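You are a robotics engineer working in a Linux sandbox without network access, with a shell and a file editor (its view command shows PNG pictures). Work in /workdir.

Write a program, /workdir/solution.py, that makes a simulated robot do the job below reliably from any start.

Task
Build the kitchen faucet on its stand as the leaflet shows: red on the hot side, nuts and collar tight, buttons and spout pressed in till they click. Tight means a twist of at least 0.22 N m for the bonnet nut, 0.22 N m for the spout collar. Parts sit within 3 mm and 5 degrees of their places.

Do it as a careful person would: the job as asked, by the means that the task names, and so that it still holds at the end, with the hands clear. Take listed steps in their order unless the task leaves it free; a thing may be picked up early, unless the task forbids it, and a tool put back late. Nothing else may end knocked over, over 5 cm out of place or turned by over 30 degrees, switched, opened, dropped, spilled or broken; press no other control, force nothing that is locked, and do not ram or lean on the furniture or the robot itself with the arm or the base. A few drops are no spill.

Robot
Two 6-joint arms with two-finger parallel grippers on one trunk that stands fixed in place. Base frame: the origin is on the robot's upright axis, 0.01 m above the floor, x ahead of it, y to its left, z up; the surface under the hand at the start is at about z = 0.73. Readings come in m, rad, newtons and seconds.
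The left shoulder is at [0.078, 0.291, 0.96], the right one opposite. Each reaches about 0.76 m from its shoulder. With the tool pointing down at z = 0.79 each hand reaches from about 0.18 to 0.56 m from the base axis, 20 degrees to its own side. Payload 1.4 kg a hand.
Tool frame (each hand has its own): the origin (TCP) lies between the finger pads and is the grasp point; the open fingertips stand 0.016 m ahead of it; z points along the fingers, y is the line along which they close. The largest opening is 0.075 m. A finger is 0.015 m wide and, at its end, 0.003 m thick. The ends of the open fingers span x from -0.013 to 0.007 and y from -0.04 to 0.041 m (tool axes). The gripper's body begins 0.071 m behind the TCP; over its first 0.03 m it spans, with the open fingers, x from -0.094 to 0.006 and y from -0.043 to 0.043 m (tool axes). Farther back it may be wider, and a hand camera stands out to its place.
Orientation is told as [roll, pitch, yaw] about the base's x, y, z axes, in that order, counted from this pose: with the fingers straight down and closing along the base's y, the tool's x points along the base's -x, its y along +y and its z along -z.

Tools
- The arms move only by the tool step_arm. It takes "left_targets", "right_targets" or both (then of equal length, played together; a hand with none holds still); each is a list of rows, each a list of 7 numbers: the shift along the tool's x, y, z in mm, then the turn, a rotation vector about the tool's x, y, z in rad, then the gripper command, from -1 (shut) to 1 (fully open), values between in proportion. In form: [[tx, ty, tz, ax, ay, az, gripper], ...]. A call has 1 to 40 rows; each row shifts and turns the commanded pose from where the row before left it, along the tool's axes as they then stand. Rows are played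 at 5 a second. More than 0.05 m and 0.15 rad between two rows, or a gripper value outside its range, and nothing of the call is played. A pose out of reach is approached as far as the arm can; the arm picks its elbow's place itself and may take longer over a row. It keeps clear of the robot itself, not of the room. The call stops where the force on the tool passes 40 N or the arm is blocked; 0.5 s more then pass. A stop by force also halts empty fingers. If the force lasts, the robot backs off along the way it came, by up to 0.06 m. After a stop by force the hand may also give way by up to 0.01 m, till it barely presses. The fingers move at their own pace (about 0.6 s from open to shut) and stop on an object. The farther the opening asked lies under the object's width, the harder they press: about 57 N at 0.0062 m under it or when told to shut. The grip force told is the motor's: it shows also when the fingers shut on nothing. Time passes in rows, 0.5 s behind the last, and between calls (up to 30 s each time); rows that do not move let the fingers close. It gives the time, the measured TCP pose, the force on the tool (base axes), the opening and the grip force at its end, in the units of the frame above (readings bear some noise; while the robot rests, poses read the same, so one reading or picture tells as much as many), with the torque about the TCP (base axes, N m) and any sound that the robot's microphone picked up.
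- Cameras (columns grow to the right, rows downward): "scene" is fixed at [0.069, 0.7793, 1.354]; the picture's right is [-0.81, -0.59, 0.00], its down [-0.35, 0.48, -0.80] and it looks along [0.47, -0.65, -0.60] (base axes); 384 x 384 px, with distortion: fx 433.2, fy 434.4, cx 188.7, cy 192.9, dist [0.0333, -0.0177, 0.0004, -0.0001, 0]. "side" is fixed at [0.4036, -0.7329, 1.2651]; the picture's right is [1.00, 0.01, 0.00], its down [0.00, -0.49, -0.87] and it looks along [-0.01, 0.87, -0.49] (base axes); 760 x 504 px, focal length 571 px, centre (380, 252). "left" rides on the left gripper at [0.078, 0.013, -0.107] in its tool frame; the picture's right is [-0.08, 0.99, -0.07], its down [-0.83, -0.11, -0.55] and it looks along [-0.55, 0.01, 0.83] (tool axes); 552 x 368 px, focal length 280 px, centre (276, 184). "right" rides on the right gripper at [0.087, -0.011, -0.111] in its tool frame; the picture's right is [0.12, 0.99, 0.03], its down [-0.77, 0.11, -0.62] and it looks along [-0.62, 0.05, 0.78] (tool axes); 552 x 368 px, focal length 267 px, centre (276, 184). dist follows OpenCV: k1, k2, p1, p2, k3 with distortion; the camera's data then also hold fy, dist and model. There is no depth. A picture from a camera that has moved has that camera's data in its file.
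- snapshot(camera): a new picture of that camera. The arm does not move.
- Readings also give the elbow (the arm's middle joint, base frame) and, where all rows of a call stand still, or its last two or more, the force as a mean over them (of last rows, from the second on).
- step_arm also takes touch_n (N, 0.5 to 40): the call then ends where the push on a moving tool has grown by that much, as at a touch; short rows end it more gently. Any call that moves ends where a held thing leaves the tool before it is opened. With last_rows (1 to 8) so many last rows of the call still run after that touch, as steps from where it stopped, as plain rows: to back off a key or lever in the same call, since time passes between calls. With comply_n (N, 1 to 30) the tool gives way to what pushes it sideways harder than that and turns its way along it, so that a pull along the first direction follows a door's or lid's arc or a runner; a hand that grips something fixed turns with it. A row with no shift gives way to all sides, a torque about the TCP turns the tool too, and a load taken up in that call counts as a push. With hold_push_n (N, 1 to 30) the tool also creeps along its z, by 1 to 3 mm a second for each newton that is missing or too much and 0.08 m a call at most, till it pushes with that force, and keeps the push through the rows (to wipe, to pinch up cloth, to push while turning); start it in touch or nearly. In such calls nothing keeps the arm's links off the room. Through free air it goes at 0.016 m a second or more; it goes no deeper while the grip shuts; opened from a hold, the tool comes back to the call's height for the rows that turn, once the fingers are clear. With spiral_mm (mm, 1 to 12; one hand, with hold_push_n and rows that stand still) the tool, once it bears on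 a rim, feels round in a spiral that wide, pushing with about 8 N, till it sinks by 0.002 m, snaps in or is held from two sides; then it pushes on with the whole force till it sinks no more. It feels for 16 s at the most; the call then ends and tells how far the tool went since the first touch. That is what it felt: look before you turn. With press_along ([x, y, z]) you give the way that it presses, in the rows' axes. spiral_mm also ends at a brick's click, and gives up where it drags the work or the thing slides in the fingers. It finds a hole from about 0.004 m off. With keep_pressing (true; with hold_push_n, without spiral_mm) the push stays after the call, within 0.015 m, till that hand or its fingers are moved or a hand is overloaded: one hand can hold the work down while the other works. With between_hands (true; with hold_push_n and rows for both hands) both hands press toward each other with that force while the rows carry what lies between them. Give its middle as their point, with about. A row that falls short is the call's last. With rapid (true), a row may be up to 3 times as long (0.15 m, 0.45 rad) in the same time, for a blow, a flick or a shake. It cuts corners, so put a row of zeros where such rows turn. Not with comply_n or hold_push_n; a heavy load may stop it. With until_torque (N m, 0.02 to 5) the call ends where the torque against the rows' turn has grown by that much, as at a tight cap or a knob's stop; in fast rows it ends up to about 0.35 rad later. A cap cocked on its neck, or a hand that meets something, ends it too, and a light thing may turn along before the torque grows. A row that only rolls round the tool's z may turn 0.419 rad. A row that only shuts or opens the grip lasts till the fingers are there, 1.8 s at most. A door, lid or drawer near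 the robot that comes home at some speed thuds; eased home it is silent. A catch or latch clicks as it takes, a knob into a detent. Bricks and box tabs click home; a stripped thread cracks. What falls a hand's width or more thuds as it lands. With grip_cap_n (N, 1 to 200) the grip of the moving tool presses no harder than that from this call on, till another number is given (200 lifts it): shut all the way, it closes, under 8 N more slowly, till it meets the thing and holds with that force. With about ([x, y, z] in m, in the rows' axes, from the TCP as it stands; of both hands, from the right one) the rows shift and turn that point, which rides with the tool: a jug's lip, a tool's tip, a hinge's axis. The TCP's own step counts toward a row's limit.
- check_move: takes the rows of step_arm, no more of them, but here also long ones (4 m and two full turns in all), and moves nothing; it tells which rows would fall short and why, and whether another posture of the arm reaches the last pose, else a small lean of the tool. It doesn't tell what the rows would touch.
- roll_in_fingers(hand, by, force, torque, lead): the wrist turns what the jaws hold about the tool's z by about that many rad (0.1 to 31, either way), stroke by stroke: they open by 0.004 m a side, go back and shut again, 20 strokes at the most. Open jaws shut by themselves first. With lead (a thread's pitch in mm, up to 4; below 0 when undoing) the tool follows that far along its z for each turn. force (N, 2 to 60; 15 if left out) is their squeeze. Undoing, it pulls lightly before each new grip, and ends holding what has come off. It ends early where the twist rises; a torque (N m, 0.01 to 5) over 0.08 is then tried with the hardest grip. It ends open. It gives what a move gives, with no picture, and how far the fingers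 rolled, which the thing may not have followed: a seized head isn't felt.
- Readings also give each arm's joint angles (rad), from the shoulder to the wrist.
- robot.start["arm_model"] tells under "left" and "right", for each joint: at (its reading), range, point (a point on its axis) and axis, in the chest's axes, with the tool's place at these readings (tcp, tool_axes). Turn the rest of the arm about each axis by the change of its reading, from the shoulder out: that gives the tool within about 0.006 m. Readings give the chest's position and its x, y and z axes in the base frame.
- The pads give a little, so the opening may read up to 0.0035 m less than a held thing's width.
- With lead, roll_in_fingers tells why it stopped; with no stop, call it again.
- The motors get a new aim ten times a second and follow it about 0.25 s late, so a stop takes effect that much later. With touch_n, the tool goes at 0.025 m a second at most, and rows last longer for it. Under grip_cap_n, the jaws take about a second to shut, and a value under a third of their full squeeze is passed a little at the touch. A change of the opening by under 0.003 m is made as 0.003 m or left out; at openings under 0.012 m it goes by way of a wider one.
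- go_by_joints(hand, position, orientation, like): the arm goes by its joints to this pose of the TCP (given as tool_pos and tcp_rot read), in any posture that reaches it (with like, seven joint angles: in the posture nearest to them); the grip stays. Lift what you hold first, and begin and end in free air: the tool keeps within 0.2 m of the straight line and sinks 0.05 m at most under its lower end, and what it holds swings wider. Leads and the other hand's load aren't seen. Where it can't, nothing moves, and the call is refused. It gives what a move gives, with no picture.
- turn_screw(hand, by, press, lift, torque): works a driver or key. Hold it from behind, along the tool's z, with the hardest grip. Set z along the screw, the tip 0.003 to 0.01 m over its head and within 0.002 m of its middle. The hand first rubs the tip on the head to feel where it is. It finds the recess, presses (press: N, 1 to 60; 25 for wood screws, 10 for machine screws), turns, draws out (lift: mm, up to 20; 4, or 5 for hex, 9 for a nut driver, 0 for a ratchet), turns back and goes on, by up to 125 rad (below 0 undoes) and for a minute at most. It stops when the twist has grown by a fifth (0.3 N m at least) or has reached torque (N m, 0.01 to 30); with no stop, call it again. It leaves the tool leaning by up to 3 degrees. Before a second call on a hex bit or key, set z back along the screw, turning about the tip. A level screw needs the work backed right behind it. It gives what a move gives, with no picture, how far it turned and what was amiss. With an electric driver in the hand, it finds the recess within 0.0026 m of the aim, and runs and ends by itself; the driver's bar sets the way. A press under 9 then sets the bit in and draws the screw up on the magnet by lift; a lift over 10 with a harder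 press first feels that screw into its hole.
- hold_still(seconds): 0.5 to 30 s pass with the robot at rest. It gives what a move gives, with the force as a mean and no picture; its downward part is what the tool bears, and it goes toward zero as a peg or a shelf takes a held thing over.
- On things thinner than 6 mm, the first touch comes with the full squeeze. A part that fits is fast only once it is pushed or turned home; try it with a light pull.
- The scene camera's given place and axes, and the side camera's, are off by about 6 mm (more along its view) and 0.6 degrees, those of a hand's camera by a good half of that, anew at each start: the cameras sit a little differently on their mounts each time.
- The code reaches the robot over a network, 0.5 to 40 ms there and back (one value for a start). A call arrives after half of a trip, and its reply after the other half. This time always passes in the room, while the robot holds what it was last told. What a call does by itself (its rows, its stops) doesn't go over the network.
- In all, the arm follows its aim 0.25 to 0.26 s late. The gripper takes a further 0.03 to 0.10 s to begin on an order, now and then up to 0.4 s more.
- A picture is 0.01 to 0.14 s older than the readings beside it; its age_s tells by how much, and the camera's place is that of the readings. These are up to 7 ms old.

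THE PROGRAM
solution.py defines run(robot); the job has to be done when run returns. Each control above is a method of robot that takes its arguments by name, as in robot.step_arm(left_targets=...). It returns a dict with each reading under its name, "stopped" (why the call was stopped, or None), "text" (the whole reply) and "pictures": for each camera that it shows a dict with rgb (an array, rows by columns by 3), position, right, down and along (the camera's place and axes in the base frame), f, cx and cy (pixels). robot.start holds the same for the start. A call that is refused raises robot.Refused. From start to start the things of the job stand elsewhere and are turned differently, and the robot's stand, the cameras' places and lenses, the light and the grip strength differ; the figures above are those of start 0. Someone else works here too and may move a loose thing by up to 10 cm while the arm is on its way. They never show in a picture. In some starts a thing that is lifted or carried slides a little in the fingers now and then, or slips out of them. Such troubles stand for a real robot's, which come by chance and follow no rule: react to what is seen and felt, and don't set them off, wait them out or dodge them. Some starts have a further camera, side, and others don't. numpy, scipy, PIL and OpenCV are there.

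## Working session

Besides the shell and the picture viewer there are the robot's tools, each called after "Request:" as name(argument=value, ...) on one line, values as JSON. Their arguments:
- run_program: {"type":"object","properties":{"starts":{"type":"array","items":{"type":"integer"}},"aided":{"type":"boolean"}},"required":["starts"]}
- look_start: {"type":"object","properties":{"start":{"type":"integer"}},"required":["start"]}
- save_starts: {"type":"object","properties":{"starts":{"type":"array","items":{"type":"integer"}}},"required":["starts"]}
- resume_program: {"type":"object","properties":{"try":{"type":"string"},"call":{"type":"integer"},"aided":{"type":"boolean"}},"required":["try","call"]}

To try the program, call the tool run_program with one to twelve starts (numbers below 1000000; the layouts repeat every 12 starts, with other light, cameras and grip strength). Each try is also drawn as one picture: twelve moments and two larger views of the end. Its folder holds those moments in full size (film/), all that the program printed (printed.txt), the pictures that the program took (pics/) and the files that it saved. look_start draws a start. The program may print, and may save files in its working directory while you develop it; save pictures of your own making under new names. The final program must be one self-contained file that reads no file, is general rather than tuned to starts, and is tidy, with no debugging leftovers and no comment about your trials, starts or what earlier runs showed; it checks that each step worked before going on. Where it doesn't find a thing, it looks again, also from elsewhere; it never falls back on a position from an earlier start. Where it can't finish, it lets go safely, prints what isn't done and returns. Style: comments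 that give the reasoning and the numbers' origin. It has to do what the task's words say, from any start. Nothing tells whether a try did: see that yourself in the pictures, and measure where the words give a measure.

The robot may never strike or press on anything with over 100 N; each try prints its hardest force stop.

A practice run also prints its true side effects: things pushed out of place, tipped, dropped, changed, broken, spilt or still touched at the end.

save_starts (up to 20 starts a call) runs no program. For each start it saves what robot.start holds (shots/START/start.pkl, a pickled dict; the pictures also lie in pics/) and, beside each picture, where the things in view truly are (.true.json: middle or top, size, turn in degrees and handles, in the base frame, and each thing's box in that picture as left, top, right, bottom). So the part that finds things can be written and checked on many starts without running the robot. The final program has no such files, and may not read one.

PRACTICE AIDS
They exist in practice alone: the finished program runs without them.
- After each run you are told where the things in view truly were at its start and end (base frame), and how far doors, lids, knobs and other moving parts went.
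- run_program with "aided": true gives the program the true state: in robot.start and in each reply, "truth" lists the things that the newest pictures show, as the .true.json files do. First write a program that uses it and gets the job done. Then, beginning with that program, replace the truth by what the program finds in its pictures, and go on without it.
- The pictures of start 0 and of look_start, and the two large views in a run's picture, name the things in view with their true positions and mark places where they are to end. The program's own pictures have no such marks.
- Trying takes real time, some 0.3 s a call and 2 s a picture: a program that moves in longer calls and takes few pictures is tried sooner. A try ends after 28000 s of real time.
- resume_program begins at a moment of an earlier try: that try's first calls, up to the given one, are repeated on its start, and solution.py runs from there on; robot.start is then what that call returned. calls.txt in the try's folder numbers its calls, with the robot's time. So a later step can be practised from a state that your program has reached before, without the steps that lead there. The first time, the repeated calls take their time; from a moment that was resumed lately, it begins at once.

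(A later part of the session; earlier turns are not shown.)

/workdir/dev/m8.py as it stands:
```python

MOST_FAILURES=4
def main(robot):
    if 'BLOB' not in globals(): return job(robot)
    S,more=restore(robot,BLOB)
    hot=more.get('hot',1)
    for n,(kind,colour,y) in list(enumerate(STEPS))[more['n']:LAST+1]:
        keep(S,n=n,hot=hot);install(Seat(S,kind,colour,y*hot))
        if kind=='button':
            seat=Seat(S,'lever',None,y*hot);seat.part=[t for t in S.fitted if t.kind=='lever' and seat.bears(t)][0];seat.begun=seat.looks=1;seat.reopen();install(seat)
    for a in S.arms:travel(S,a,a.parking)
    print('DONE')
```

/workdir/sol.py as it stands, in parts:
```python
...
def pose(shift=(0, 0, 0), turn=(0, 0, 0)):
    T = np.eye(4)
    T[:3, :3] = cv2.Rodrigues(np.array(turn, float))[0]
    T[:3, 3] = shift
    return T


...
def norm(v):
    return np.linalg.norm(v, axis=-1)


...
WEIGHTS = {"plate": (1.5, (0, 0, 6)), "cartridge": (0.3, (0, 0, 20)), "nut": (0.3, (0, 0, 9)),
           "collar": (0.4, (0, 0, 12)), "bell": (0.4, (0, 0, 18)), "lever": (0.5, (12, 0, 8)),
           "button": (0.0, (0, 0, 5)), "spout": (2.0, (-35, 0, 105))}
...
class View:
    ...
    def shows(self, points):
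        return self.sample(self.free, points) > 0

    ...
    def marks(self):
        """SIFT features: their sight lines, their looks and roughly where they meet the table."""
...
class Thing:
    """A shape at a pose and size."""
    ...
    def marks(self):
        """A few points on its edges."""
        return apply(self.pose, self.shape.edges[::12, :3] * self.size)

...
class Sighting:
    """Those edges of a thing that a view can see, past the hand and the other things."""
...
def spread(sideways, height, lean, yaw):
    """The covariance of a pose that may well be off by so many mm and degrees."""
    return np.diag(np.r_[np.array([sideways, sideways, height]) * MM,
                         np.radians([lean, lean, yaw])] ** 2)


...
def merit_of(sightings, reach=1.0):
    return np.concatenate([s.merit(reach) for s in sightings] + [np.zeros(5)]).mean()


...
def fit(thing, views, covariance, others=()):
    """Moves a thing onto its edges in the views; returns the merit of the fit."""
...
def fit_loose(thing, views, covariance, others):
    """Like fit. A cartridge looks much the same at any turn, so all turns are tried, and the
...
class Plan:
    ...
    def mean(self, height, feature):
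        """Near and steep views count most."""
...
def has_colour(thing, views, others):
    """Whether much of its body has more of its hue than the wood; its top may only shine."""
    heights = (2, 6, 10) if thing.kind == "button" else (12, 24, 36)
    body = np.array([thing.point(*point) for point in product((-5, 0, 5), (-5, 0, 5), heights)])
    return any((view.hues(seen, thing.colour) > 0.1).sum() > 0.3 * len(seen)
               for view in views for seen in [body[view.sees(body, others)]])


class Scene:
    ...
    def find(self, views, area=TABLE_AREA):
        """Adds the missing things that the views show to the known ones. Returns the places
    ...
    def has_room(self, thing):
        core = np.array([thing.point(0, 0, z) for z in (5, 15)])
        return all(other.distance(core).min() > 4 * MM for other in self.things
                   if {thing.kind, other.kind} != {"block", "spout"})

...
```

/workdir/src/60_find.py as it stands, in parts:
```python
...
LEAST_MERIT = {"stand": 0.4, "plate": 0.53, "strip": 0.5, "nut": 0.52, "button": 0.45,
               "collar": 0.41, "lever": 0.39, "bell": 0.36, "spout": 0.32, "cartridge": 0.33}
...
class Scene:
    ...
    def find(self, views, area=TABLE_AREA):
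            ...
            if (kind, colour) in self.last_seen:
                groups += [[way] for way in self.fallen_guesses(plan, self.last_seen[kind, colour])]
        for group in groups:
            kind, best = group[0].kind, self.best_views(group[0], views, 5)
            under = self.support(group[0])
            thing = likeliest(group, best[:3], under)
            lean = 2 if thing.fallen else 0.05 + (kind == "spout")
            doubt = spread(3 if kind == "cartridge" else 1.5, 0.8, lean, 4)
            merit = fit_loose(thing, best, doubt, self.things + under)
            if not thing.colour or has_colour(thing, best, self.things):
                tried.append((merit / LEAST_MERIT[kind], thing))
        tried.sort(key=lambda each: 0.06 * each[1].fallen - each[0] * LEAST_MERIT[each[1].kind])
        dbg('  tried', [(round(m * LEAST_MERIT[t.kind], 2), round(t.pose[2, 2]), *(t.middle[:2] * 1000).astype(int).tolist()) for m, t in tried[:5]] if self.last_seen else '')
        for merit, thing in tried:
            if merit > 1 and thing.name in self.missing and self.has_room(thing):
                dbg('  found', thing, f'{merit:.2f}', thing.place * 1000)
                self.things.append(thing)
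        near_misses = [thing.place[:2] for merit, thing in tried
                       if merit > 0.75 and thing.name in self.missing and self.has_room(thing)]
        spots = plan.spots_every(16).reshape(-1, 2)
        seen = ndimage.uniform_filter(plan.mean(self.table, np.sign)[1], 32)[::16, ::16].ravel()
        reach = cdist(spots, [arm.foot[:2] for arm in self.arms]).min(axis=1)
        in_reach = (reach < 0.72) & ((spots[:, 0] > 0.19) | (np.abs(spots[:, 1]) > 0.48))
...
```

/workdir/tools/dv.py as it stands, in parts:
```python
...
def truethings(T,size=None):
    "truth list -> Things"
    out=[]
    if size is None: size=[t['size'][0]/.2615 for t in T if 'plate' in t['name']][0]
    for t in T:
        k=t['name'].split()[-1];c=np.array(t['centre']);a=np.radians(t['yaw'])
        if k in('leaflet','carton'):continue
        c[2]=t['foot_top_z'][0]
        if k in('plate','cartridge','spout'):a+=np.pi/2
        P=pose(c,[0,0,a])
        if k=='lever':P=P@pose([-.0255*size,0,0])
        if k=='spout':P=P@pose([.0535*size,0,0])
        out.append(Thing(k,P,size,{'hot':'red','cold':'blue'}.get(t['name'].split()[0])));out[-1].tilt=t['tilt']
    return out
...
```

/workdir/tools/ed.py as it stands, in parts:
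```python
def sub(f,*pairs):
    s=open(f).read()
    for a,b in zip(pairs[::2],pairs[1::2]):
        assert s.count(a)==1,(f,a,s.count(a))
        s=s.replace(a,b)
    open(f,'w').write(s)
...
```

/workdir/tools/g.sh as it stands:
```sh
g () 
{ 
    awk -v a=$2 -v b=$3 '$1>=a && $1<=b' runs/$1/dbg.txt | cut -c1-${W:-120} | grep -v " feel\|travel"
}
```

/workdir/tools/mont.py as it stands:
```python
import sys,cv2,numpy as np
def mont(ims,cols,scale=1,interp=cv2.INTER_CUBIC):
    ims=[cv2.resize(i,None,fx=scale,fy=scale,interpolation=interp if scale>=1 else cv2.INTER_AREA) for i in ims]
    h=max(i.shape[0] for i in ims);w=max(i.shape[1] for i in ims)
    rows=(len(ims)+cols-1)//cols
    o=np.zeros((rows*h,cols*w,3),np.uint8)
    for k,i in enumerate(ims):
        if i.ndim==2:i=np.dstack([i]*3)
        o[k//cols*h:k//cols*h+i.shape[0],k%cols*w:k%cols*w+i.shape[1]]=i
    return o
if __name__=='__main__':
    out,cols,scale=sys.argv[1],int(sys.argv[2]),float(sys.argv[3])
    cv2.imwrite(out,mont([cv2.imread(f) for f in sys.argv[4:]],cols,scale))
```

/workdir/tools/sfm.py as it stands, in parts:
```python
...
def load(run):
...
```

```bash
cd /workdir && sed -n 1,59p src/55_calib.py; cat > /tmp/fb3.py <<'E'
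from dv import *
for run in '030_start4 030_start5 030_start9 029_start7 043_start98'.split():
    S,D=pickle.load(open(f'/tmp/drop_{run}.pkl','rb'))
    print(run,[[(round(norm(v.errors)*1000),len(v.marks[0]) if v.marks else 0) for v in W] for i,tr,W in D][:6])
E
./py /tmp/fb3.py | tr -d ' '
```

```text
# ---------------------------------------------------------------------------------------------
# Calibration: the readings are degrees off, the parts' clearances are half a millimetre
# ---------------------------------------------------------------------------------------------

ARM_DOUBT = np.array([10, 15, 15, 50, 50, 50, 8, 15, 12, 6, 4]) * 1e-3  # rad and m: Arm.errors
READING_DOUBT = np.array([1.5, 1.0, 1.0, 1.3, 1.3, 1.5]) * 1e-3   # rad, one coarse reading
TABLE = 0.735  # the table's height as the task gives it, to within about 0.01 m


def find_mount(arm, views):
    """Finds where the camera sits from the open fingers in its pictures."""
    fingers, seen = Thing("fingers", np.eye(4), 1.0), [copy(view) for view in views]
    for view in seen:
        view.pose, view.free = arm.mount, np.pad(np.ones_like(view.free)[2:-2, 2:-2], 2)
    K = carried(-arm.mount[:3, 3])
    if fit(fingers, seen, K @ spread(3, 4, 0.2, 0.2) @ K.T) < 0.4:
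        raise Trouble(f"the {arm.side} camera does not show its fingers")
    arm.mount = inv(fingers.pose) @ arm.mount


def matched_rays(views, old=0):
    """Sight lines to the same spot from two views, not both among the first old ones:
    (view, ray, other view, ray) arrays."""
    pairs = []
    for i, j in combinations([k for k, view in enumerate(views) if view.marks], 2):
        if j < old:
            continue
        (ray_a, mark_a, spot_a), (ray_b, mark_b, spot_b) = views[i].marks, views[j].marks
        # Six degrees of error in both views part the two spots by less than 0.12 m.
        near = cdist(spot_a, spot_b) < 0.12
        if near.any(axis=1).sum() < 30:
            continue
        unlike = np.where(near, 1 - mark_a @ mark_b.T, 0.3)
        best = unlike.argmin(axis=1)
        first, second = np.partition(unlike, 1, axis=1)[:, :2].T
        mutual = unlike.argmin(axis=0)[best] == np.arange(len(best))
        a = np.flatnonzero(mutual & (first < 0.6 * second) & (first < 0.1))
        if len(a) < 14:
            continue
        A, B = ray_a[a], ray_b[best[a]]
        agree = cv2.findHomography(A[:, :2] / A[:, 2:], B[:, :2] / B[:, 2:], cv2.RANSAC, 0.03)[1]
        if agree is not None and agree.sum() >= 12:
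            keep = np.flatnonzero(agree)[:: 1 + int(agree.sum()) // 120]
            pairs.append((np.full(len(keep), i), A[keep], np.full(len(keep), j), B[keep]))
    if not pairs:
        raise Trouble("the pictures of the table have nothing in common")
    return [np.concatenate(column) for column in zip(*pairs)]


class Adjustment:
    """Least squares over the joints' offsets, each view's own small error and further unknowns."""

    def __init__(self, arms, views, further=()):
        self.arms, self.views = arms, views
        self.starts = np.cumsum([0] + [len(each.errors) for each in arms + views])
        self.first = self.starts[-1]  # index of the first further unknown
        self.doubt = np.r_[np.tile(ARM_DOUBT, len(arms)), np.tile(READING_DOUBT, len(views)),
                           further]

030_start4[[(3,664),(4,618),(0,444)],[(0,793),(3,698),(0,766)],[(0,853),(0,922),(1,765)],[(0,846),(3,798),(2,832)],[(2,925),(7,765),(3,625)],[(1,978),(8,991),(5,711)]]
030_start5[[(4,991),(7,910),(0,756)],[(0,919),(4,958),(0,970)],[(0,913),(5,1019),(0,937)],[(4,884),(4,883),(4,917)],[(0,952),(5,1003),(3,878)],[(4,987),(3,865),(3,870)]]
030_start9[[(3,948),(5,900),(2,801)],[(2,930),(5,1030),(3,1056)],[(2,959),(5,1010),(3,1038)],[(2,973),(3,856),(6,1033)],[(0,963),(9,945),(0,780)],[(3,831),(2,993),(3,732)]]
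029_start7[[(0,607),(5,722),(0,625)]]
043_start98[[(0,411),(0,609),(2,1092)]]
```

```bash
cd /workdir && cat > /tmp/fe.py <<'E'
from dv import *
sol.dbg=lambda*a:0
C=[];fl=sol.fit_loose
def fl2(t,views,doubt,others):
    m=fl(t,views,doubt,others)
    own=[]
    for v in views:
        u=copy(t);fit(u,[v],spread(1.5,1.5,.3,.5),others);own.append(Sighting(u,v,others))
    C.append((m,merit_of(own),t,len(views)));return m
sol.fit_loose=fl2
for run in sys.argv[1:]:
    S,D=pickle.load(open(f'/tmp/drop_{run}.pkl','rb'));known=list(S.things)
    for i,tr,W in D:
        if tr['centre'][2]<.7 or not any(v.shows(np.array([tr['centre']]))[0] for v in W):continue
        kind=tr['name'].split()[-1];col={'hot':'red','cold':'blue'}.get(tr['name'].split()[0])
        now=[t for v in W for t in v.truth]
        S.things=[t for t in known if t.kind not in WEIGHTS or norm((t.middle-tr['centre'])[:2])>.03 and any(u['name'].endswith(t.kind) and norm((t.middle-u['centre'])[:2])<.03 for u in now)]
        S.wanted=Counter(t.name for t in S.things)+Counter([(kind,col)]);S.last_seen={(kind,col):Thing(kind,pose([9,9,0]),S.size,col)}
        c=np.mean([v.eye+v.pose[:3,2]*.23 for v in W],0)[:2];n=len(S.things);C.clear();old=list(S.things)
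        S.find(W,c+[[-.25],[.25]]);S.things=old
        ok=lambda t:norm((t.middle-tr['centre'])[:2])<(.03 if kind in('lever','spout','cartridge') else .014) and abs(np.degrees(np.arccos(t.pose[2,2]))-tr['tilt'])<25
        E=[c for c in C if S.has_room(c[2]) and (not col or has_colour(c[2],W,S.things))]
        f=lambda X:' '.join(f'{c[0]:.2f}/{c[1]:.2f}({round(c[2].pose[2,2])},{c[3]}v,{norm((c[2].middle-tr["centre"])[:2])*1000:.0f})' for c in sorted(X,key=lambda c:-c[1])[:2])
        print(run[-2:],i,kind,tr['tilt'],'T',f([c for c in E if ok(c[2])]),'| F',f([c for c in E if not ok(c[2])]),flush=True)
E
(./py /tmp/fe.py 030_start4 029_start7 043_start98 > /tmp/o1 2>&1 &  ./py /tmp/fe.py 030_start5 030_start9 > /tmp/o2 2>&1; wait); cat /tmp/o1 /tmp/o2
```

```text
t4 127 nut 0 T 0.77/0.78(1,1v,4) | F 0.61/0.58(0,1v,344) 0.57/0.57(-1,1v,4)
t4 149 nut 180 T 0.63/0.67(-1,3v,4) 0.63/0.67(-1,3v,4) | F 0.45/0.45(0,2v,211) 0.44/0.44(0,2v,213)
t4 220 lever 0 T 0.58/0.59(1,2v,13) 0.18/0.19(1,2v,15) | F 0.43/0.48(-1,2v,14) 0.31/0.32(-1,1v,387)
t4 248 collar 0 T 0.65/0.68(1,3v,3) | F 0.36/0.51(-1,3v,7) 0.36/0.50(-1,3v,7)
t4 272 cartridge 90 T 0.38/0.41(0,3v,10) 0.22/0.23(0,3v,26) | F 0.17/0.19(1,3v,22) 0.14/0.18(1,3v,142)
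t7 556 bell 180 T 0.58/0.66(-1,3v,8) 0.57/0.66(-1,3v,8) | F 0.25/0.27(0,3v,18) 0.24/0.24(0,3v,8)
98 634 bell 94 T 0.36/0.54(0,3v,5) 0.29/0.32(0,3v,4) | F 0.35/0.35(0,1v,243) 0.27/0.31(0,1v,251)
t5 87 bell 0 T 0.67/0.72(1,2v,3) | F 0.40/0.41(-1,2v,3) 0.40/0.41(-1,2v,3)
t5 146 button 0 T 0.66/0.67(1,1v,2) | F 0.69/0.70(-1,1v,2) 0.68/0.69(-1,1v,2)
t5 172 button 180 T 0.77/0.84(-1,3v,2) 0.77/0.84(-1,3v,2) | F 0.61/0.65(1,3v,2) 0.36/0.37(1,1v,136)
t5 199 lever 180 T  | F 0.38/0.41(1,3v,19) 0.31/0.32(-1,2v,328)
t5 221 lever 90 T  | F 0.60/0.60(-1,1v,287) 0.46/0.47(1,1v,286)
t5 244 collar 0 T 0.68/0.68(1,1v,2) | F 0.51/0.50(-1,1v,2) 0.51/0.50(-1,1v,2)
t5 266 cartridge 90 T 0.47/0.48(0,2v,9) 0.20/0.21(0,3v,25) | F 0.24/0.24(1,1v,253) 0.18/0.20(1,2v,21)
t5 288 cartridge 90 T 0.47/0.51(0,3v,12) 0.20/0.21(0,3v,11) | F 0.33/0.34(1,1v,337) 0.27/0.27(1,1v,326)
t9 86 bell 0 T 0.61/0.66(1,2v,14) | F 0.38/0.40(-1,2v,17) 0.38/0.40(-1,2v,18)
t9 109 nut 0 T 0.76/0.83(1,2v,13) | F 0.58/0.61(-1,2v,13) 0.58/0.61(-1,2v,13)
t9 136 button 0 T 0.67/0.75(1,3v,11) | F 0.66/0.74(-1,3v,11) 0.66/0.74(-1,3v,11)
t9 231 lever 0 T 0.57/0.65(1,3v,27) | F 0.45/0.50(-1,3v,27) 0.27/0.28(-1,2v,49)
t9 252 collar 180 T 0.56/0.63(-1,3v,9) 0.55/0.63(-1,3v,9) | F 0.34/0.48(1,3v,12) 0.48/0.48(0,1v,286)
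t9 272 cartridge 90 T 0.41/0.47(0,3v,13) 0.17/0.18(0,3v,24) | F 0.12/0.15(1,3v,21)
t9 295 cartridge 90 T 0.51/0.52(0,3v,9) 0.30/0.31(0,3v,21) | F 0.20/0.20(1,2v,293) 0.15/0.16(1,3v,14)
```

```bash
cd /workdir && PYTHONPATH=tools python3 - <<'E'
from ed import *
sub('src/60_find.py','''            merit = fit_loose(thing, best, doubt, self.things + under)
''','''            merit = fit_loose(thing, best, doubt, self.things + under)
            if thing.name in self.last_seen:  # later views may be some millimetres apart
                merit = np.mean([merit] + [fit(copy(thing), [view], spread(1.5, 1.5, 0.3, 0.5),
                                               self.things + under) for view in best])
            if thing.fallen and len(best) < 2:  # in one view, much passes for that
                merit = min(merit, 0.99 * LEAST_MERIT[kind])
''')
E
tools/build.sh dev/m8.py; cat /tmp/pr.py; cat src/85_fitting.py
```

```text
from dv import *
import time
sol.dbg=lambda*a:0
S=state('043_start98',607);S.failed_tools=[]
S.things=[t for t in S.things if t.kind!='bell']
for kind,lie in[('bell',0),('bell',1),('cartridge',0),('button',0),('button',1),('nut',1),('lever',0),('spout',0)]:
  for xy in[(.5,-.35),(.33,-.1)]:
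    print(kind,lie,xy,end=': ');t0=time.time()
    for yaw in (np.arange(6)*1.047 if lie==0 else [0]):
        p=Thing(kind,np.eye(4),S.size).laid(spin(2,yaw)@LIES[kind][lie],np.r_[xy,S.table]);S.things.append(p)
        if kind=='spout':seat=Seat(S,kind,None,0);c,a,g=plan_carry(S,p,p.pose,seat.pose,seat.rise,False,limit=60);goal=np.eye(4)
        else:c,a,g,goal=plan_righting(S,p)
        S.things.pop();print(f'{c:.0f}',a and f'{a.side[0]}{np.degrees(g.tilt):.0f}>{np.degrees(np.arccos(goal[2,2])):.0f}',end=' | ')
    print(round(time.time()-t0),flush=True)
# ---------------------------------------------------------------------------------------------
# Fitting a part to the stand
# ---------------------------------------------------------------------------------------------

# Heights of a part's underside (mm over the table), found by touch: when it is home, when it
# clears all that is built, and at each edge on which it can come to rest between the two.
HEIGHTS = {"plate": (SLAB, RIM, [RIM]), "cartridge": (48, RIM, [RIM]),
           "nut": (59, 109, [88, 73.5]), "collar": (54, RIM, [RIM]), "bell": (54, 109, [77]),
           "lever": (87.7, 109, [109, 101]), "button": (104, 109, [109]),
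           "spout": (54, 80, [78])}
PUSHED, CLICKING = ("cartridge", "button", "spout"), ("button", "spout")
THREAD = 5  # mm that a nut or collar stands above its seat before it is turned
TIGHT = 0.22  # N m, as the task asks
WRIST_FRICTION = 0.17  # N m, the most by which the twist reads too high


class Seat:
    """A part's place on the stand: on the side +1 or -1 of its middle (0)."""

    def __init__(self, scene, kind, colour, side):
        self.scene, self.name, self.side = scene, (kind, colour), side
        self.part, self.clicks = None, sum(arm.clicks for arm in scene.arms)
        home, clear, edges = HEIGHTS[kind]
        self.clear, self.edges = clear - home, np.array(edges) - home
        self.on_stand = pose(np.array([0, side * PITCH, home]) * MM * scene.size,
                             UP * side * np.pi / 2 * (kind == "lever"))  # levers point outward
        self.pose = scene.stand.pose @ self.on_stand
        self.rise, self.looks, self.begun = (self.clear + 13) * MM, 0, False

    @property
    def clicked(self):
        return sum(arm.clicks for arm in self.scene.arms) > self.clicks

    def bears(self, part):
        return norm((part.place - self.pose[:3, 3])[:2]) < 6 * MM

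    def inspect(self, lenience):
        """Finds the part on the seat, at any height and turn, in views from the side, where its
        height shows best. Returns those views."""
        scene, part = self.scene, self.part
        views = look_at(scene, part.at(self.pose).middle + 5 * MM * UP,
                        2 if part.kind in ("plate", "spout") or lenience == 1 else 1, slope=55)
        stand = copy(scene.stand)
        for view in views:  # each is put right by the stand
            stand.pose = scene.stand.pose
            fit(stand, [view], spread(3, 2.5, 0.6, 0.4), [part])
            view.pose = scene.stand.pose @ inv(stand.pose) @ view.pose
        # A lever's handle is easily mistaken for the plate's edges, so its last turn is favoured.
        turn, fits = yaw_of(inv(self.pose) @ part.pose), []
        heights = np.arange(0, self.edges[0] + 3, 3) * MM
        for options in ([(0, 0)], product(heights, [0]), product(heights, yaws_of(part.kind))):
            way = likeliest([part.at(lifted(self.pose, height) @ spin(2, turn + more))
                             for height, more in options], views, [scene.stand])
            merit = fit_loose(way, views, spread(0.5, 3.5, 1.5, 4), [scene.stand])
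            fits.append((merit - 0.04 * abs(yaw_of(inv(part.pose) @ way.pose)), merit, way))
        merit, seen = max(fits, key=FIRST)[1:]
        [note(view, seen, scene.stand) for view in views]
        dbg(f'SIDE {merit:.2f}', gap(self.pose, seen.pose) * 1000, truth(part))
        if merit < lenience * LEAST_MERIT[part.kind]:
            scene.lose(part)
            raise Trouble(f"the {part} is not seen on its seat")
        part.pose, self.looks = seen.pose, self.looks + 1
        return views

    def is_filled(self):
        """Whether the part is home, by its click or its height, and turned the right way; if so,
        it counts as a piece of the stand from now on. One that looks a little off each time it
        has been fitted is only seen so."""
        scene, part, home = self.scene, self.part, self.part.at(self.pose)
        if not (part.kind == "button" and self.clicked):
            views = self.inspect(0.8)
            grace = 0.5 * min(self.looks, 3)
            low = gap(self.pose, part.pose)[2] < (1.8 + grace) * MM
            turn = yaw_of(inv(self.pose) @ part.pose)
            askew = part.kind in ("lever", "spout") and abs(turn) > np.radians(2.5 + grace)
            if askew or not (self.clicked if part.kind in CLICKING else low):
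                return False
            # It has a millimetre of play, which would mislead later looks at the stand.
            home.pose = self.pose @ spin(2, turn)
            fit(home, views, spread(0.7, 0.1, 0.1, 1), [scene.stand])
            dbg('HOME', gap(self.pose, home.pose) * 1000)
        part.pose = home.pose
        scene.shift(part, fitted=True)
        return True

    def reopen(self):
        """Makes the fitted part a thing of its own again, to be checked but not to be lifted."""
        self.scene.shift(self.part, fitted=False)
        self.rise = 0


class Fitting:
    """Brings a held part to its seat, by sight (one picture shows both) and then by feel.

    Heights are in mm above the seat."""

    def __init__(self, seat, arm):
        self.seat, self.arm, self.grip = seat, arm, arm.grip
        self.strokes, seat.begun = 0, True
        self.built = seat.scene.stand
        self.part, self.stand = arm.load, self.built.at(self.built.pose)
        self.mm = MM * self.part.size
        self.period = None if self.part.kind == "spout" else PERIODS.get(self.part.kind)
        self.can_push = abs(self.grip.tilt) < 0.65  # else the soft wrist bends away
        # By how many mm the part is farther off than it looks: wide ones look a little near,
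        # and of thin ones a picture tells least.
        self.farther, self.doubt = (1.5, 1.2) if self.grip.width > 0.03 else (0.5, 2.0)

    def goal(self, height):
        """The part's pose at a height, in the nearest of its equal turns."""
        T = self.stand.pose @ self.seat.on_stand @ pose(UP * height * self.mm)
        return T @ spin(2, self.turn - wrap(self.turn, self.period) if self.period else self.turn)

    @property
    def turn(self):
        return yaw_of(inv(self.stand.pose @ self.seat.on_stand) @ self.part.pose)

    @property
    def height(self):
        return (inv(self.goal(0)) @ self.part.pose)[2, 3] / self.mm

    def sight_stand(self, view):
        """The readings place the stand only to some millimetres, and differently by posture."""
        anew = self.built.at(self.built.pose)
        fit(anew, [view], spread(3, 2.5, 0.6, 0.4), [self.part])
        merit, self.stand = max([(fit(stand, [view], spread(1.3, 1, 0.4, 0.3), [self.part]), stand)
                                 for stand in (self.stand, anew)], key=FIRST)
        return merit

    def look(self):
        if not self.arm.holds:
            raise Trouble(f"the {self.part} has slipped")
        view = self.arm.look()
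        merit = sight_held(self.arm, view, [self.stand])
        stand_merit = self.sight_stand(view)
        note(view, self.part, self.stand)
        self.sight = unit(self.part.place - view.eye)
        self.part.pose = moved(self.part.pose, self.sight * self.farther * MM)
        self.hold = inv(view.tool) @ self.part.pose
        dbg(f'  look {merit:.2f} {stand_merit:.2f} h {self.height:.1f}', gap(self.part.pose, self.goal(self.height))[:2] * 1000, (gap(self.part.pose, self.goal(self.height))[3:] * 1000).astype(int))

    def learn(self, farther, doubt):
        """Takes in a measurement, good to so many mm, of how much farther off the part is."""
        share = self.doubt ** 2 / (self.doubt ** 2 + doubt ** 2)
        self.farther, self.doubt = self.farther + share * farther, doubt * np.sqrt(share)
        self.part.pose = moved(self.part.pose, self.sight * share * farther * MM)
        self.hold = inv(self.arm.tool) @ self.part.pose

    def look_across(self):
        """The other hand's camera tells how far off the part is."""
        scene, bulk = self.seat.scene, bulk_of(self.arm)
        scene.things += [bulk, self.part]
        try:
            views = look_at(scene, self.part.place, 2, slope=60, across=self.sight)
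        finally:
            del scene.things[-2:]
        self.look()
        along = np.r_[self.sight * 3 * MM, 0, 0, 0]
        for view in views:
            stand, seen = self.built.at(self.built.pose), copy(self.part)
            stand_merit = fit(stand, [view], spread(3, 2.5, 0.6, 0.4), [bulk, seen])
            view.pose = self.stand.pose @ inv(stand.pose) @ view.pose
            merit = fit(seen, [view], np.outer(along, along) + spread(0.5, 0.5, 0.7, 1),
                        [bulk, self.stand])
            note(view, seen, self.stand); dbg(f'ACROSS {merit:.2f} {stand_merit:.2f}', round(self.farther, 1), gap(self.part.pose, seen.pose) * 1000, round((seen.place - self.part.place) @ self.sight / MM, 1), round(unit(seen.place - view.eye) @ self.sight, 2))
            if merit > 0.8 * LEAST_MERIT[seen.kind]:
                self.learn((seen.place - self.part.place) @ self.sight / MM,
                           0.7 / norm(np.cross(self.sight, unit(seen.place - view.eye))))

    def move(self, height, pace=0.5):
        self.arm.follow(self.arm.line(self.goal(height) @ inv(self.hold)), pace=pace)
        self.look()

    def arc(self):
        """The part's shift and turn as the shoulder alone lifts it, and the shoulder's turn,
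        per metre of height. One joint moves much more truly than six."""
        way = jacobian(self.arm.base, self.arm.q, self.part.place)[:, 1]
        return way / way[2], np.eye(6)[1] / way[2]

    def aim(self, edge):
        """Holds the part where the shoulder alone will lower it past an edge."""
        play = 0.9 if self.part.kind in ("nut", "bell", "lever") else 0.55
        for _ in range(10):
            arc = self.arc()[0]
            miss = gap(self.part.pose, self.goal(edge)) + arc * 5 * MM
            allowed = gauge(play, 3, 1.2, 0.3 if self.part.kind == "plate" else 1.5) \
                @ (np.eye(6) - np.outer(arc * [1, 1, 0, 1, 1, 1], np.eye(6)[2]))
            if within(allowed, miss):
                return
            if within(gauge(7, 7, 3, 3), miss):
                steer(self.arm, self.part.place, miss, allowed)
                self.look()
            else:
                self.move(edge + 7)

    def dip(self, height):
        """Lowers the part toward a height with the shoulder alone."""
        arm, turn = self.arm, self.arc()[1] * (height - self.height) * self.mm
        rest = arm.rest(arm.motors)
        arm.play([rest + t * turn + lead * np.sign(turn) for t in np.linspace(0.2, 1, 5)
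                  for lead in (BREAKAWAY, FRICTION / 2)])
        self.look()

    def touched(self, edge):
        """The part rests on an edge, so its height is known, and with that how far off it is."""
        self.learn(np.clip(edge - self.height, -4, 4) / self.sight[2], 1 / abs(self.sight[2]))

    def feel(self, force=2.5, strokes=16):
        """Slides the part to and fro under a light push, mostly along the line of sight and
        ever wider, till it seems to sink. The wrist does it in single pulses, whose lead follows
        from how far the last ones got."""
        arm, kind, middle = self.arm, self.part.kind, self.goal(self.height)
        along, start, q = unit(self.sight * [1, 1, 0]), arm.motors, arm.q
        down = arm.effort(q, -UP * force, self.part.place)
        down[1] = FRICTION[1] + max(down[1], -4 * MM * self.arc()[1][1])
        ease = (down + 1.4 * FRICTION) * np.eye(6)[1]
        twist = 0.06 * (kind in ("cartridge", "lever"))  # these are keyed
        J = jacobian(arm.base, q, self.part.place) * [0, 0, 0, 1, 1, 1]
        lifts = J[2]  # what the shoulder has to make up for, or the part would jam
        J = (J - np.outer(self.arc()[0], lifts))[[0, 1, 5]]
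        J[2] *= bool(self.period)
        leads = np.full((2, 6), 0.025 + 0.012 * force) * [1, 1, 1, 1, 1, 0.4]
        for k in range(self.strokes, self.strokes + strokes):
            spoke = 1.8 * along * np.cos(2.75 * k) + 0.9 * np.cross(UP, along) * np.sin(2.75 * k)
            goal = moved(middle, np.r_[spoke * min(1 + k / 25, 2.5) * MM, UP * twist * np.sin(1.1 * k)])
            miss = gap(forward(arm.base, q + arm.motors - start) @ self.hold, goal)
            dbg('   feel', (miss - gap(middle, goal))[[0, 1, 2, 5]] * 1000, (leads[:, 3:].ravel() * 1000).astype(int))
            if miss[2] > 2.5 * MM:
                break
            change, before = np.linalg.pinv(J) @ miss[[0, 1, 5]], arm.motors
            used = np.array([change < -0.0015, change > 0.0015])
            rest = arm.rest(np.r_[start[:3], before[3:]]) + down
            eased = rest - ease * (lifts @ change < -0.1 * norm(miss[:2]))
            arm.play([eased, eased + 2 * change + np.diff(leads * used, axis=0)[0], rest + change])
            lack = (change - arm.motors + before) * np.sign(change)
            leads = np.clip(leads + used * np.clip(1.5 * lack, -0.015, 0.015), 0.015, 0.13)
            self.strokes += 1
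        self.look()

    def press(self, force):
        arm = self.arm
        rest, lead = arm.rest(arm.motors), arm.effort(arm.q, -UP * force, self.part.place)
        with suppress(Trouble):  # a stop on force: the look tells how far it got
            arm.play([rest + lead * t for t in np.linspace(0, 1, 9)[1:]])
        arm.relax()
        self.look()
        dbg('PRESS', force, round(self.height, 1), truth(self.part))

    def pass_edge(self, edge):
        """True if the part gets past an edge. A push fit goes no farther by itself, so there
        only a push tells."""
        pushed, kind = self.part.kind in PUSHED, self.part.kind
        past = edge - min(9 if kind == "cartridge" and self.can_push else 3, 0.55 * edge)
        if self.height > edge + 9:
            self.move(edge + 3)
        lowest = np.inf
        for felt in range(6):
            if self.height > past:
                self.dip(edge - 7)
                dbg('DIP', edge, round(self.height - edge, 1), round(self.farther, 1), truth(self.part))
            # One that stops too high is aimed wrongly, and a push would tip it in the fingers.
            if pushed and past < self.height < edge + 2 + felt:
                self.press(min(24 + 7 * felt, 38) if self.can_push else 6)
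            if self.height < past or self.seat.clicked:
                return True
            if felt > 1 and self.height > lowest - 0.8:
                break
            if not felt:
                self.touched(edge)
            lowest = min(lowest, self.height)
            self.feel()
            dbg('FELT', edge, round(self.height - edge, 1), round(self.farther, 1), truth(self.part))
        return self.height < past

    def enter(self):
        """Gets the part past the edges on which it may come to rest."""
        seat = self.seat
        self.look()
        if self.height < seat.edges[-1] - 3:
            return
        if self.height > seat.clear > seat.edges[0]:
            settle(self.arm, self.goal(seat.clear + 8) @ inv(self.hold), gauge(2, 6, 1.5, 3), 3)
        for again in range(4):
            self.aim(seat.edges[0])
            if again or self.part.kind == "spout":  # that one is seen level, so no touch tells
                self.look_across()
                self.aim(seat.edges[0])
            if all(self.pass_edge(edge) for edge in seat.edges):
                return
            self.move(seat.edges[0] + 8)
        raise Trouble(f"the {self.part} does not go on")

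    def square_up(self):
        """Sets the part upright and turns it the right way. False if the arm does not go so far."""
        for left in range(4, -1, -1):
            turn = wrap(self.turn, PERIODS.get(self.part.kind, 1e-9))
            upright = self.goal(self.height)
            upright = upright @ spin(2, yaw_of(inv(upright) @ self.part.pose))
            lean = norm(gap(upright, self.part.pose)[3:]) * (left > 2)
            q = inverse(self.arm.base, upright @ spin(2, np.linspace(0, -turn, 9)[1:]) @ inv(self.hold))
            q = q[np.minimum.accumulate(self.arm.slack(q)) > 0]
            if max(abs(turn), 0.7 * lean) < np.radians(1.5) or not len(q) or not left:
                return abs(turn) < np.radians(3)
            self.arm.follow(q, pace=0.4)
            self.look()
            dbg('SWING', round(np.degrees(self.turn), 1), truth(self.part))

    def home(self):
        """Takes the part the rest of the way down, or as far as its thread."""
        kind = self.part.kind
        end = THREAD * (kind in THREADED)
        for _ in range(4):
            if kind != "cartridge" and self.height > end + 6:
                self.move(max(end - 2, self.height - 15), pace=0.3)
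        if kind == "spout" and self.height > 12:  # let go there, it would topple
            raise Trouble("the spout does not sink into the collar")
        if kind in PUSHED and not self.can_push:
            return
        for again, force in enumerate((28, 35, 42) if kind in PUSHED else (8, 10, 12)):
            if again and kind != "spout":
                self.strokes = 0
                self.feel(6, 6)
            if (again or kind in PERIODS) and not self.square_up() and kind == "spout":
                return
            self.press(force)
            if self.seat.clicked if kind in CLICKING else self.height < end + 2.2:
                return
        if kind in CLICKING or self.height > end + 7:
            raise Trouble(f"the {self.part} does not go home")

    def sight_fitted(self):
        """Looks at the part, out of the fingers, on its seat's axis."""
        view, heights = self.arm.look(), np.arange(THREAD + 1)
        self.part.pose = self.goal(self.height)
        self.sight_stand(view)
        wholes = [self.stand.carrying(self.part.at(self.goal(height))) for height in heights]
        best = np.argmax([fit(whole, [view], spread(0.7, 0.7, 0.2, 0.2)) for whole in wholes])
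        self.stand.pose = wholes[best].pose
        self.part.pose = self.goal(heights[best])
        note(view, self.part, self.stand); dbg(f'  fitted h {self.height:.0f}', truth(self.part))

    def regrip(self):
        """Takes the part anew, with the hand turned back as far as it has room to go. Returns
        the aims for a clockwise stroke."""
        arm = self.arm
        arm.relax()
        arm.set_grip(self.grip.width + 0.012)
        if not arm.aim_known:
            arm.fix_aim()
        turns = spin(2, np.arange(-24, 25) * 0.13 + arm.q[0])

        def tools(axis):
            return axis @ spin(2, -yaw_of(axis)) @ turns @ self.grip.tool

        skin = hand_skin(arm, round(arm.width / MM))
        room = self.seat.scene.clearance(np.array(
            [apply(tool, skin[skin[:, 2] < -0.045]) for tool in tools(self.seat.pose)]))
        q = inverse(arm.base, tools(self.goal(np.clip(self.height, 0, THREAD))))
        runs = ndimage.label((arm.slack(q) > 0.13) & (room > 0.01))[0]
        if np.sum(runs > 0) < 5:
            raise Trouble(f"there is no room to turn the {self.part}")
        now = np.nanargmin(np.where(runs, norm(q - arm.q), np.nan))
        end, begin = np.flatnonzero(runs == runs[now])[[0, -1]]
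        arm.follow(q[now:begin + 1])
        self.sight_fitted()
        stroke = tools(self.part.pose)[end:begin + 1][::-1]
        settle(arm, stroke[0], gauge(1.5, 2, 1.5, 5), 4)
        arm.set_grip(0, grip_cap_n=200)
        q = inverse(arm.base, stroke)
        q = q[np.isfinite(q).all(axis=1)]
        return arm.aims_along(arm.motors + q - q[:1])

    def tighten(self):
        """The thread has three turns; a stroke makes up to half of one. Each begins with a short
        turn and a pause, in which the twist is read. Where the twist rises later on, the stroke
        stops, since turning on would roll the fingers off the part."""
        arm, twists = self.arm, [0]
        arm.load = None
        for _ in range(40):
            aims = self.regrip() + arm.effort(arm.q, -UP * 3) * [1, 1, 1, 0, 0, 0]
            for k in range(min(3, len(aims))):
                arm.play(aims[[k, k, k]])
                twists.append(arm.twist)
                dbg('TWIST', k, arm.twist, (arm.aim - arm.motors) * 1000, arm.width)
                if twists[-1] > TIGHT + WRIST_FRICTION:
                    return
                if twists[-1] < WRIST_FRICTION:
                    break
            with suppress(Trouble):
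                arm.play(np.r_[aims[k + 1:], aims[-1:]], until_torque=TIGHT)
        raise Trouble(f"the {self.part} does not get tight")

    def finish(self):
        """Fits the part and lets go of it."""
        self.enter()
        self.home()
        if self.part.kind in THREADED:
            self.tighten()
        self.part.pose = self.built.pose @ inv(self.stand.pose) @ self.goal(self.height)
        self.seat.scene.things.append(self.part)
        let_go(self.arm)
```

```bash
cd /workdir && cat src/10_kin.py src/20_arm.py; . tools/g.sh; g 043_start98 612 626 | cut -c1-200
```

```text
# ---------------------------------------------------------------------------------------------
# Poses (4 x 4 matrices, singly or stacked) and the arm's kinematics
# ---------------------------------------------------------------------------------------------

def pose(shift=(0, 0, 0), turn=(0, 0, 0)):
    T = np.eye(4)
    T[:3, :3] = cv2.Rodrigues(np.array(turn, float))[0]
    T[:3, 3] = shift
    return T


def spin(axis, angle):
    """Turns about the x (0), y (1) or z (2) axis, one for each angle."""
    angle = np.asarray(angle, float)
    T = np.zeros(angle.shape + (4, 4))
    a, b = (axis + 1) % 3, (axis + 2) % 3
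    T[..., axis, axis] = T[..., 3, 3] = 1
    T[..., a, a] = T[..., b, b] = np.cos(angle)
    T[..., b, a] = np.sin(angle)
    T[..., a, b] = -np.sin(angle)
    return T


def inv(T):
    return np.linalg.inv(T)


def apply(T, points):
    return np.asarray(points) @ T[:3, :3].T + T[:3, 3]


def norm(v):
    return np.linalg.norm(v, axis=-1)


def unit(v):
    return v / np.maximum(norm(v), 1e-12)[..., None]


def wrap(angle, period=2 * np.pi):
    return (angle + period / 2) % period - period / 2


def rotvec(R):
    return Rotation.from_matrix(R).as_rotvec()


def yaw_of(T):
    return np.arctan2(T[1, 0] - T[0, 1], T[0, 0] + T[1, 1])


def gap(A, B):
    """Shift and turn, in the outer frame's axes, that bring pose A to pose B."""
    return np.r_[B[:3, 3] - A[:3, 3], rotvec(B[:3, :3] @ A[:3, :3].T)]


def moved(T, step):
    """The inverse of gap: pose T shifted, and turned about its own origin."""
    out = pose(T[:3, 3] + step[:3], step[3:] if len(step) > 3 else (0, 0, 0))
    out[:3, :3] = out[:3, :3] @ T[:3, :3]
    return out


# The chain below is robot.start["arm_model"] brought to the posture with the upper arm upright,
# the forearm ahead and the fingers down. Angles are counted from there, alike for both arms.
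FINGERS_DOWN = np.diag([-1.0, 1.0, -1.0, 1.0])
JOINT_AXES = (2, 1, 1, 1, 0, 2)
LINKS = np.array([[20, 0, 0], [0, 0, 264], [245, 0, 60], [0, 0, -74], [0, 0, 0],
                  [-44, 0, -166.3]]) * MM
JOINTS = [0, 1, 3, 4, 5, 6]  # the third of the seven readings is a blank
JOINT_ZERO = np.array([0, 0, 1, 1, 1, 0]) * np.pi / 2
JOINT_SIGN = {"left": np.array([-1, 1, 1, 1, 1, 1]), "right": np.array([1, 1, 1, 1, -1, -1])}


def chain(base, q):
    """The frames of the six joints, then that of the tool."""
    T, frames = base, []
    for i in range(6):
        T = T @ spin(JOINT_AXES[i], q[..., i])
        frames.append(T)
        T = T @ pose(LINKS[i])
    return frames + [T @ FINGERS_DOWN]


def forward(base, q):
    return chain(base, q)[-1]


def jacobian(base, q, point=None):
    """Shift of a point on the hand (the TCP if left out) and turn, per turn of each joint."""
    frames = chain(base, q)
    point = frames[-1][:3, 3] if point is None else point
    axes = np.array([F[:3, a] for F, a in zip(frames, JOINT_AXES)])
    levers = point - np.array([F[:3, 3] for F in frames[:6]])
    return np.vstack([np.cross(axes, levers).T, axes.T])


def bend_of(q):
    """How far the elbow is from straight."""
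    return q[..., 2] + np.arctan2(LINKS[2, 0], LINKS[2, 2])


def inverse(base, T):
    """Joint angles (elbow up) for tool poses; NaN where the arm is too short.

    The last two axes meet in a point that lies in the arm's upright plane, which gives a
    closed form."""
    T = inv(base) @ T
    M = (T @ FINGERS_DOWN)[..., :3, :3]
    wrist = T[..., :3, 3] - M @ LINKS[5]
    q1 = np.arctan2(wrist[..., 1], wrist[..., 0])
    N = spin(2, -q1)[..., :3, :3] @ M
    pitch = np.arctan2(N[..., 0, 2], N[..., 2, 2])
    q5 = -np.arcsin(np.clip(N[..., 1, 2], -1, 1))
    q6 = np.arctan2(N[..., 1, 0], N[..., 1, 1])
    out = np.hypot(wrist[..., 0], wrist[..., 1]) - LINKS[0, 0] - LINKS[3, 2] * np.sin(pitch)
    up = wrist[..., 2] - LINKS[3, 2] * np.cos(pitch)
    upper, fore = norm(LINKS[1]), norm(LINKS[2])
    with np.errstate(invalid="ignore"):
        bend = np.arccos((out ** 2 + up ** 2 - upper ** 2 - fore ** 2) / (2 * upper * fore))
    q2 = np.arctan2(out, up) - np.arctan2(fore * np.sin(bend), upper + fore * np.cos(bend))
    q3 = bend - np.arctan2(LINKS[2, 0], LINKS[2, 2])
    return np.stack([q1, q2, q3, pitch - q2 - q3, q5, q6], axis=-1)


# ---------------------------------------------------------------------------------------------
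# One soft arm
# ---------------------------------------------------------------------------------------------

# Measured on this kind of arm, joint by joint from the shoulder out.
FRICTION = np.array([7, 20, 16, 13, 13, 13]) * 1e-3  # rad by which a joint trails its aim
BREAKAWAY = FRICTION * [1.5, 1.8, 1.3, 1.5, 1.5, 1.5]  # rad of lead that starts it in one row
SCATTER = np.array([1.7, 2.5, 5, 2.2, 1.5, 2]) * 1e-3  # rad by which a nudge misses
STIFFNESS = np.array([80, 80, 80, 10, 10, 10.0])     # N m per rad between aim and motor
WINDUP = np.array([0.06, 0.06, 0.06, 0.12, 0.16, 0.16])  # gear twist per rad of that lag
BACKLASH = np.array([2.3, 0, 0, 0, 0, 0]) * 1e-3     # play that gravity does not take up
WRIST_SAG = 0.010     # rad by which the wrist gives when the hand is held out level
SHOULDER_SAG = 0.012  # rad per metre that the wrist stands out from the shoulder
FOOT_LEAN = np.array([0, -0.015])  # rad by which an arm's foot mostly leans back
OPENING = 0.075


def stretch_of(q):
    """How far the wrist stands out from the shoulder."""
    return LINKS[1, 2] * np.sin(q[1]) + LINKS[2, 0] * np.cos(q[1] + q[2])


def sag(q):
    pitch = q[1] + q[2] + q[3]
    return np.array([0, SHOULDER_SAG * stretch_of(q), 0, -WRIST_SAG * np.sin(pitch),
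                     -0.7 * WRIST_SAG * np.sin(q[4]) * np.cos(pitch), 0])


def heft(q):
    """The further lead (rad) that the shoulder needs to lift and to lower a stretched arm."""
    return np.outer([-0.085, 0.02], np.eye(6)[1]) * max(stretch_of(q) - 0.21, 0)


class Arm:
    """Keeps the motors' aim, the readings and the calibration of one arm.

    The aim is worked out joint by joint, so that friction can be allowed for and a push is
    a pure force; step_arm gets the tool poses that belong to those joint angles."""

    def __init__(self, robot, side):
        self.robot, self.side = robot, side
        model = robot.start["arm_model"][side]
        self.foot = np.array(robot.start["chest position"]) + [*model["point"][0][:2], 0]
        ends = (np.array(model["range"])[JOINTS].T - JOINT_ZERO) * JOINT_SIGN[side]
        self.low, self.high = ends.min(axis=0), ends.max(axis=0)
        self.errors = np.zeros(11)  # six joints' offsets, the foot's lean (2) and shift (3)
        self.mount = None           # the camera's pose in the tool frame
        self.load = self.hold = None  # the thing in the fingers, and its pose in the tool frame
        self.grip = None              # the grip in which it was taken
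        self.jaws, self.load_width, self.clicks = 1.0, 0.0, 0
        self.kicks, self.trim = np.array([-BREAKAWAY, BREAKAWAY]), np.zeros(6)
        self.parking = np.array([0.9 if side == "left" else -0.9, 0, 0, -0.15, 0, 0])
        self.read(robot.start)
        self.aim, self.aim_known = self.motors.copy(), False

    def read(self, reply):
        """Takes in a reply's readings."""
        side = self.side
        self.motors = (np.array(reply[side + "_joint angles"])[JOINTS] - JOINT_ZERO) \
            * JOINT_SIGN[side]
        self.told = pose(reply[side + "_tool_pos"],
                         Rotation.from_euler("xyz", reply[side + "_tcp_rot"]).as_rotvec()) \
            @ FINGERS_DOWN
        self.width = reply[side + "_width"]
        self.twist = reply[side + "_ft_torque"][2]

    @property
    def offset(self):
        """True joint angles minus their readings."""
        return self.errors[:6]

    @property
    def base(self):
        return pose(self.foot + self.errors[8:], [*self.errors[6:8] + FOOT_LEAN, 0])

    @property
    def q(self):
        """Best estimate of the true joint angles."""
        lag = self.aim - self.motors
        return (self.motors + self.offset + sag(self.motors) - WINDUP * lag
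                - BACKLASH * np.clip(lag / (0.7 * FRICTION), -1, 1))

    @property
    def tool(self):
        return forward(self.base, self.q)

    @property
    def parked(self):
        return norm(self.q - self.parking) < 0.2

    @property
    def holds(self):
        """Whether the fingers still have the load as they took it. Once a small part has tipped
        between them, their tips stand out under it."""
        return bool(self.load) and abs(self.width - self.load_width) < 3 * MM and (
            self.load.kind == "spout" or (self.grip.tool @ self.hold)[2, 2] > np.cos(0.25))

    def motors_for(self, q):
        return q - self.offset - sag(q)

    def slack(self, q):
        """How far (rad) true joint angles stay from the joints' ends and a straight elbow."""
        m = q - self.offset
        least = np.minimum(np.minimum(m - self.low, self.high - m).min(axis=-1), bend_of(q) - 0.3)
        return np.nan_to_num(least, nan=-1.0)

    def play(self, aims, **options):
        """Sends motor aims, one a row; more rows where a step would be too long for one."""
        aims = self.spaced(np.clip(aims, self.low + 0.004, self.high - 0.004))
        for first in range(0, len(aims), 40):
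            T = forward(self.base, np.array([self.aim, *aims[first:first + 40]]))
            steps = inv(T[:-1]) @ T[1:]
            rows = np.c_[steps[:, :3, 3] / MM, rotvec(steps[:, :3, :3]), [self.jaws] * len(steps)]
            try:
                reply = self.robot.step_arm(**{self.side + "_targets": rows.tolist()}, **options)
            except self.robot.Refused as refusal:
                raise Trouble(str(refusal)) from refusal
            self.read(reply)
            self.aim = aims[first + len(rows) - 1]
            if self.load and reply["stopped"]:
                self.load.pose = forward(self.base, self.motors + self.offset) @ self.hold
            self.clicks += any(sound in str(reply.get("heard")) for sound in ("snap", "click"))
            if reply["stopped"] or "out of reach" in reply["text"]:
                self.aim, self.aim_known = self.motors.copy(), False  # the command is dropped
                if reply["stopped"] or norm(aims[-1] - self.motors) > 0.1:
                    raise Trouble(reply["stopped"] or f"the {self.side} arm fell short")

    def fix_aim(self):
        """Rows go on from the robot's own command, which strays from the aim in the course of
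        many rows. go_by_joints sets it outright; the arm must be in free air."""
        T = forward(pose(self.foot), self.aim) @ FINGERS_DOWN
        like = np.insert(self.aim * JOINT_SIGN[self.side] + JOINT_ZERO, 2, 0)
        with suppress(self.robot.Refused):
            self.read(self.robot.go_by_joints(
                hand=self.side, position=T[:3, 3].tolist(), like=like.tolist(),
                orientation=Rotation.from_matrix(T[:3, :3]).as_euler("xyz").tolist()))
            self.aim_known = True

    def spaced(self, aims):
        out = [self.aim]
        for aim in aims:
            count = 1
            while self.rows(np.linspace(out[-1], aim, count + 1)).max() > 1:
                count += 1
            out += list(np.linspace(out[-1], aim, count + 1)[1:])
        return out[1:]

    def rows(self, path):
        """The length of each step in rows, which may have 0.05 m and 0.15 rad."""
        T = forward(self.base, path)
        steps = inv(T[:-1]) @ T[1:]
        return np.max([norm(steps[:, :3, 3]) / 0.048, norm(rotvec(steps[:, :3, :3])) / 0.145,
                       np.abs(np.diff(path, axis=0)).max(axis=1) / 0.2], axis=0)

    def effort(self, q, force, point=None):
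        """By how much the aims must lead for the hand to give a force (and torque) at a point."""
        return jacobian(self.base, q, point)[:len(force)].T @ force / STIFFNESS

    def rest(self, motors):
        """The aim that leaves the joints in the middle of their friction."""
        if not self.load:
            return motors + self.trim
        q, (weight, middle) = motors + self.offset, WEIGHTS[self.load.kind]
        point = apply(forward(self.base, q) @ self.hold, np.array(middle) * MM)
        return motors + self.trim + self.effort(q, UP * weight * self.load.size ** 3, point)

    def aims_along(self, path):
        """Aims for a path of the motors, each leading by its joint's friction."""
        way, aims = np.zeros(6), []
        for before, motors in zip(path, path[1:]):
            way = np.clip(way + (motors - before) / 0.002, -1, 1)
            lead = FRICTION * way + (heft(motors) * np.maximum([-way, way], 0)).sum(axis=0)
            aims.append(self.rest(motors) + lead)
        return np.array(aims)

    def follow(self, *legs, pace=1.0, lead=0.0):
        """Runs through legs of true joint angles, easing in and out of each, since the arm
        overshoots at a sudden stop. lead is added to all aims."""
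        path = [self.motors]
        for leg in legs:
            leg = np.array([path[-1]] + [self.motors_for(q) for q in leg])
            length = np.r_[0, np.cumsum(self.rows(leg))]
            t = np.linspace(0, 1, int(1.6 * length[-1] / pace) + 5)[1:]
            at = length[-1] * t ** 2 * (6 - 8 * t + 3 * t ** 2)
            path += list(np.column_stack([np.interp(at, length, joint) for joint in leg.T]))
        aims = self.aims_along(path)
        self.kicks = (self.kicks + [-BREAKAWAY, BREAKAWAY]) / 2  # they hold for one posture
        self.play(np.r_[aims, aims[[-1, -1]], [self.rest(path[-1])]] + lead)

    def line(self, goal):
        """True joint angles along the straight way from here to a tool pose."""
        here = self.tool
        way = gap(here, goal)
        path = inverse(self.base, np.array([moved(here, way * t) for t in np.arange(1, 9) / 8]))
        if self.slack(path).min() < min(self.slack(self.q), 0) - 0.02:
            raise Trouble(f"the {self.side} arm does not reach that far")
        return path

    def nudge(self, change):
        """Moves joints by a few mrad. A steady aim would stick and then jump; short pulses
        past the breakaway let a joint creep up to its goal. What it then lacks or has too
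        much corrects the next pulses. False if something holds the fingertips back."""
        goal, used = self.motors + change, np.array([change < 0, change > 0])
        kicks = self.kicks + heft(goal)
        rest = self.rest(goal) + kicks.mean(axis=0)
        pulse = np.where(change, self.rest(goal) + (kicks * used).sum(axis=0), rest)
        self.play([pulse, rest] * 3)
        lack = goal - self.motors
        stuck = lack * change > 0.9 * change ** 2
        self.kicks += used * np.clip(0.6 * lack + 0.0015 * stuck * np.sign(change), -0.004, 0.004)
        # Near a straight elbow the robot's own joint aims part from these; a joint that runs
        # off unasked shows by how much.
        self.trim += np.where((change == 0) & (np.abs(lack) > 0.008), lack.clip(-0.02, 0.02), 0)
        return np.abs(lack[3:5]).max() < 0.04

    def relax(self):
        self.play([self.rest(self.motors)])

    def set_grip(self, width, wait=True, **options):
        self.jaws = float(np.clip(2 * width / OPENING - 1, -1, 1))
        if wait:
            self.play([self.aim], **options)

    def look(self):
        picture = self.robot.snapshot(camera=self.side)["pictures"][self.side]
        return View(picture, self)

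612 loose bell 0.63 [2.7 1.5 1. -3.4 7.6 0.7]
616 loose bell 0.67 [1. -0.2 -0.8 3.4 0.5 -0.6]
616 pick miss [1.5 0.4 -0.4 -4. -7.8 -0.4]
617 width 0.045 0.04604882695153893
618 lift [0. 0. 20.] [-0.9 -0.1 16.5]
619 held 0.69 [-0. 0. -0.1 6.8 -0.5 3. ]
620 >> step_arm ['heard: thud', 'stopped in row 8 (right hand): the held thing left the tool; the commanded pose is now 
620 TROUBLE stopped in row 8 (right hand): the held thing left the tool; the commanded pose is now the measured one
623 SEARCH [('bell', None)] [497.3 -163.8]
```

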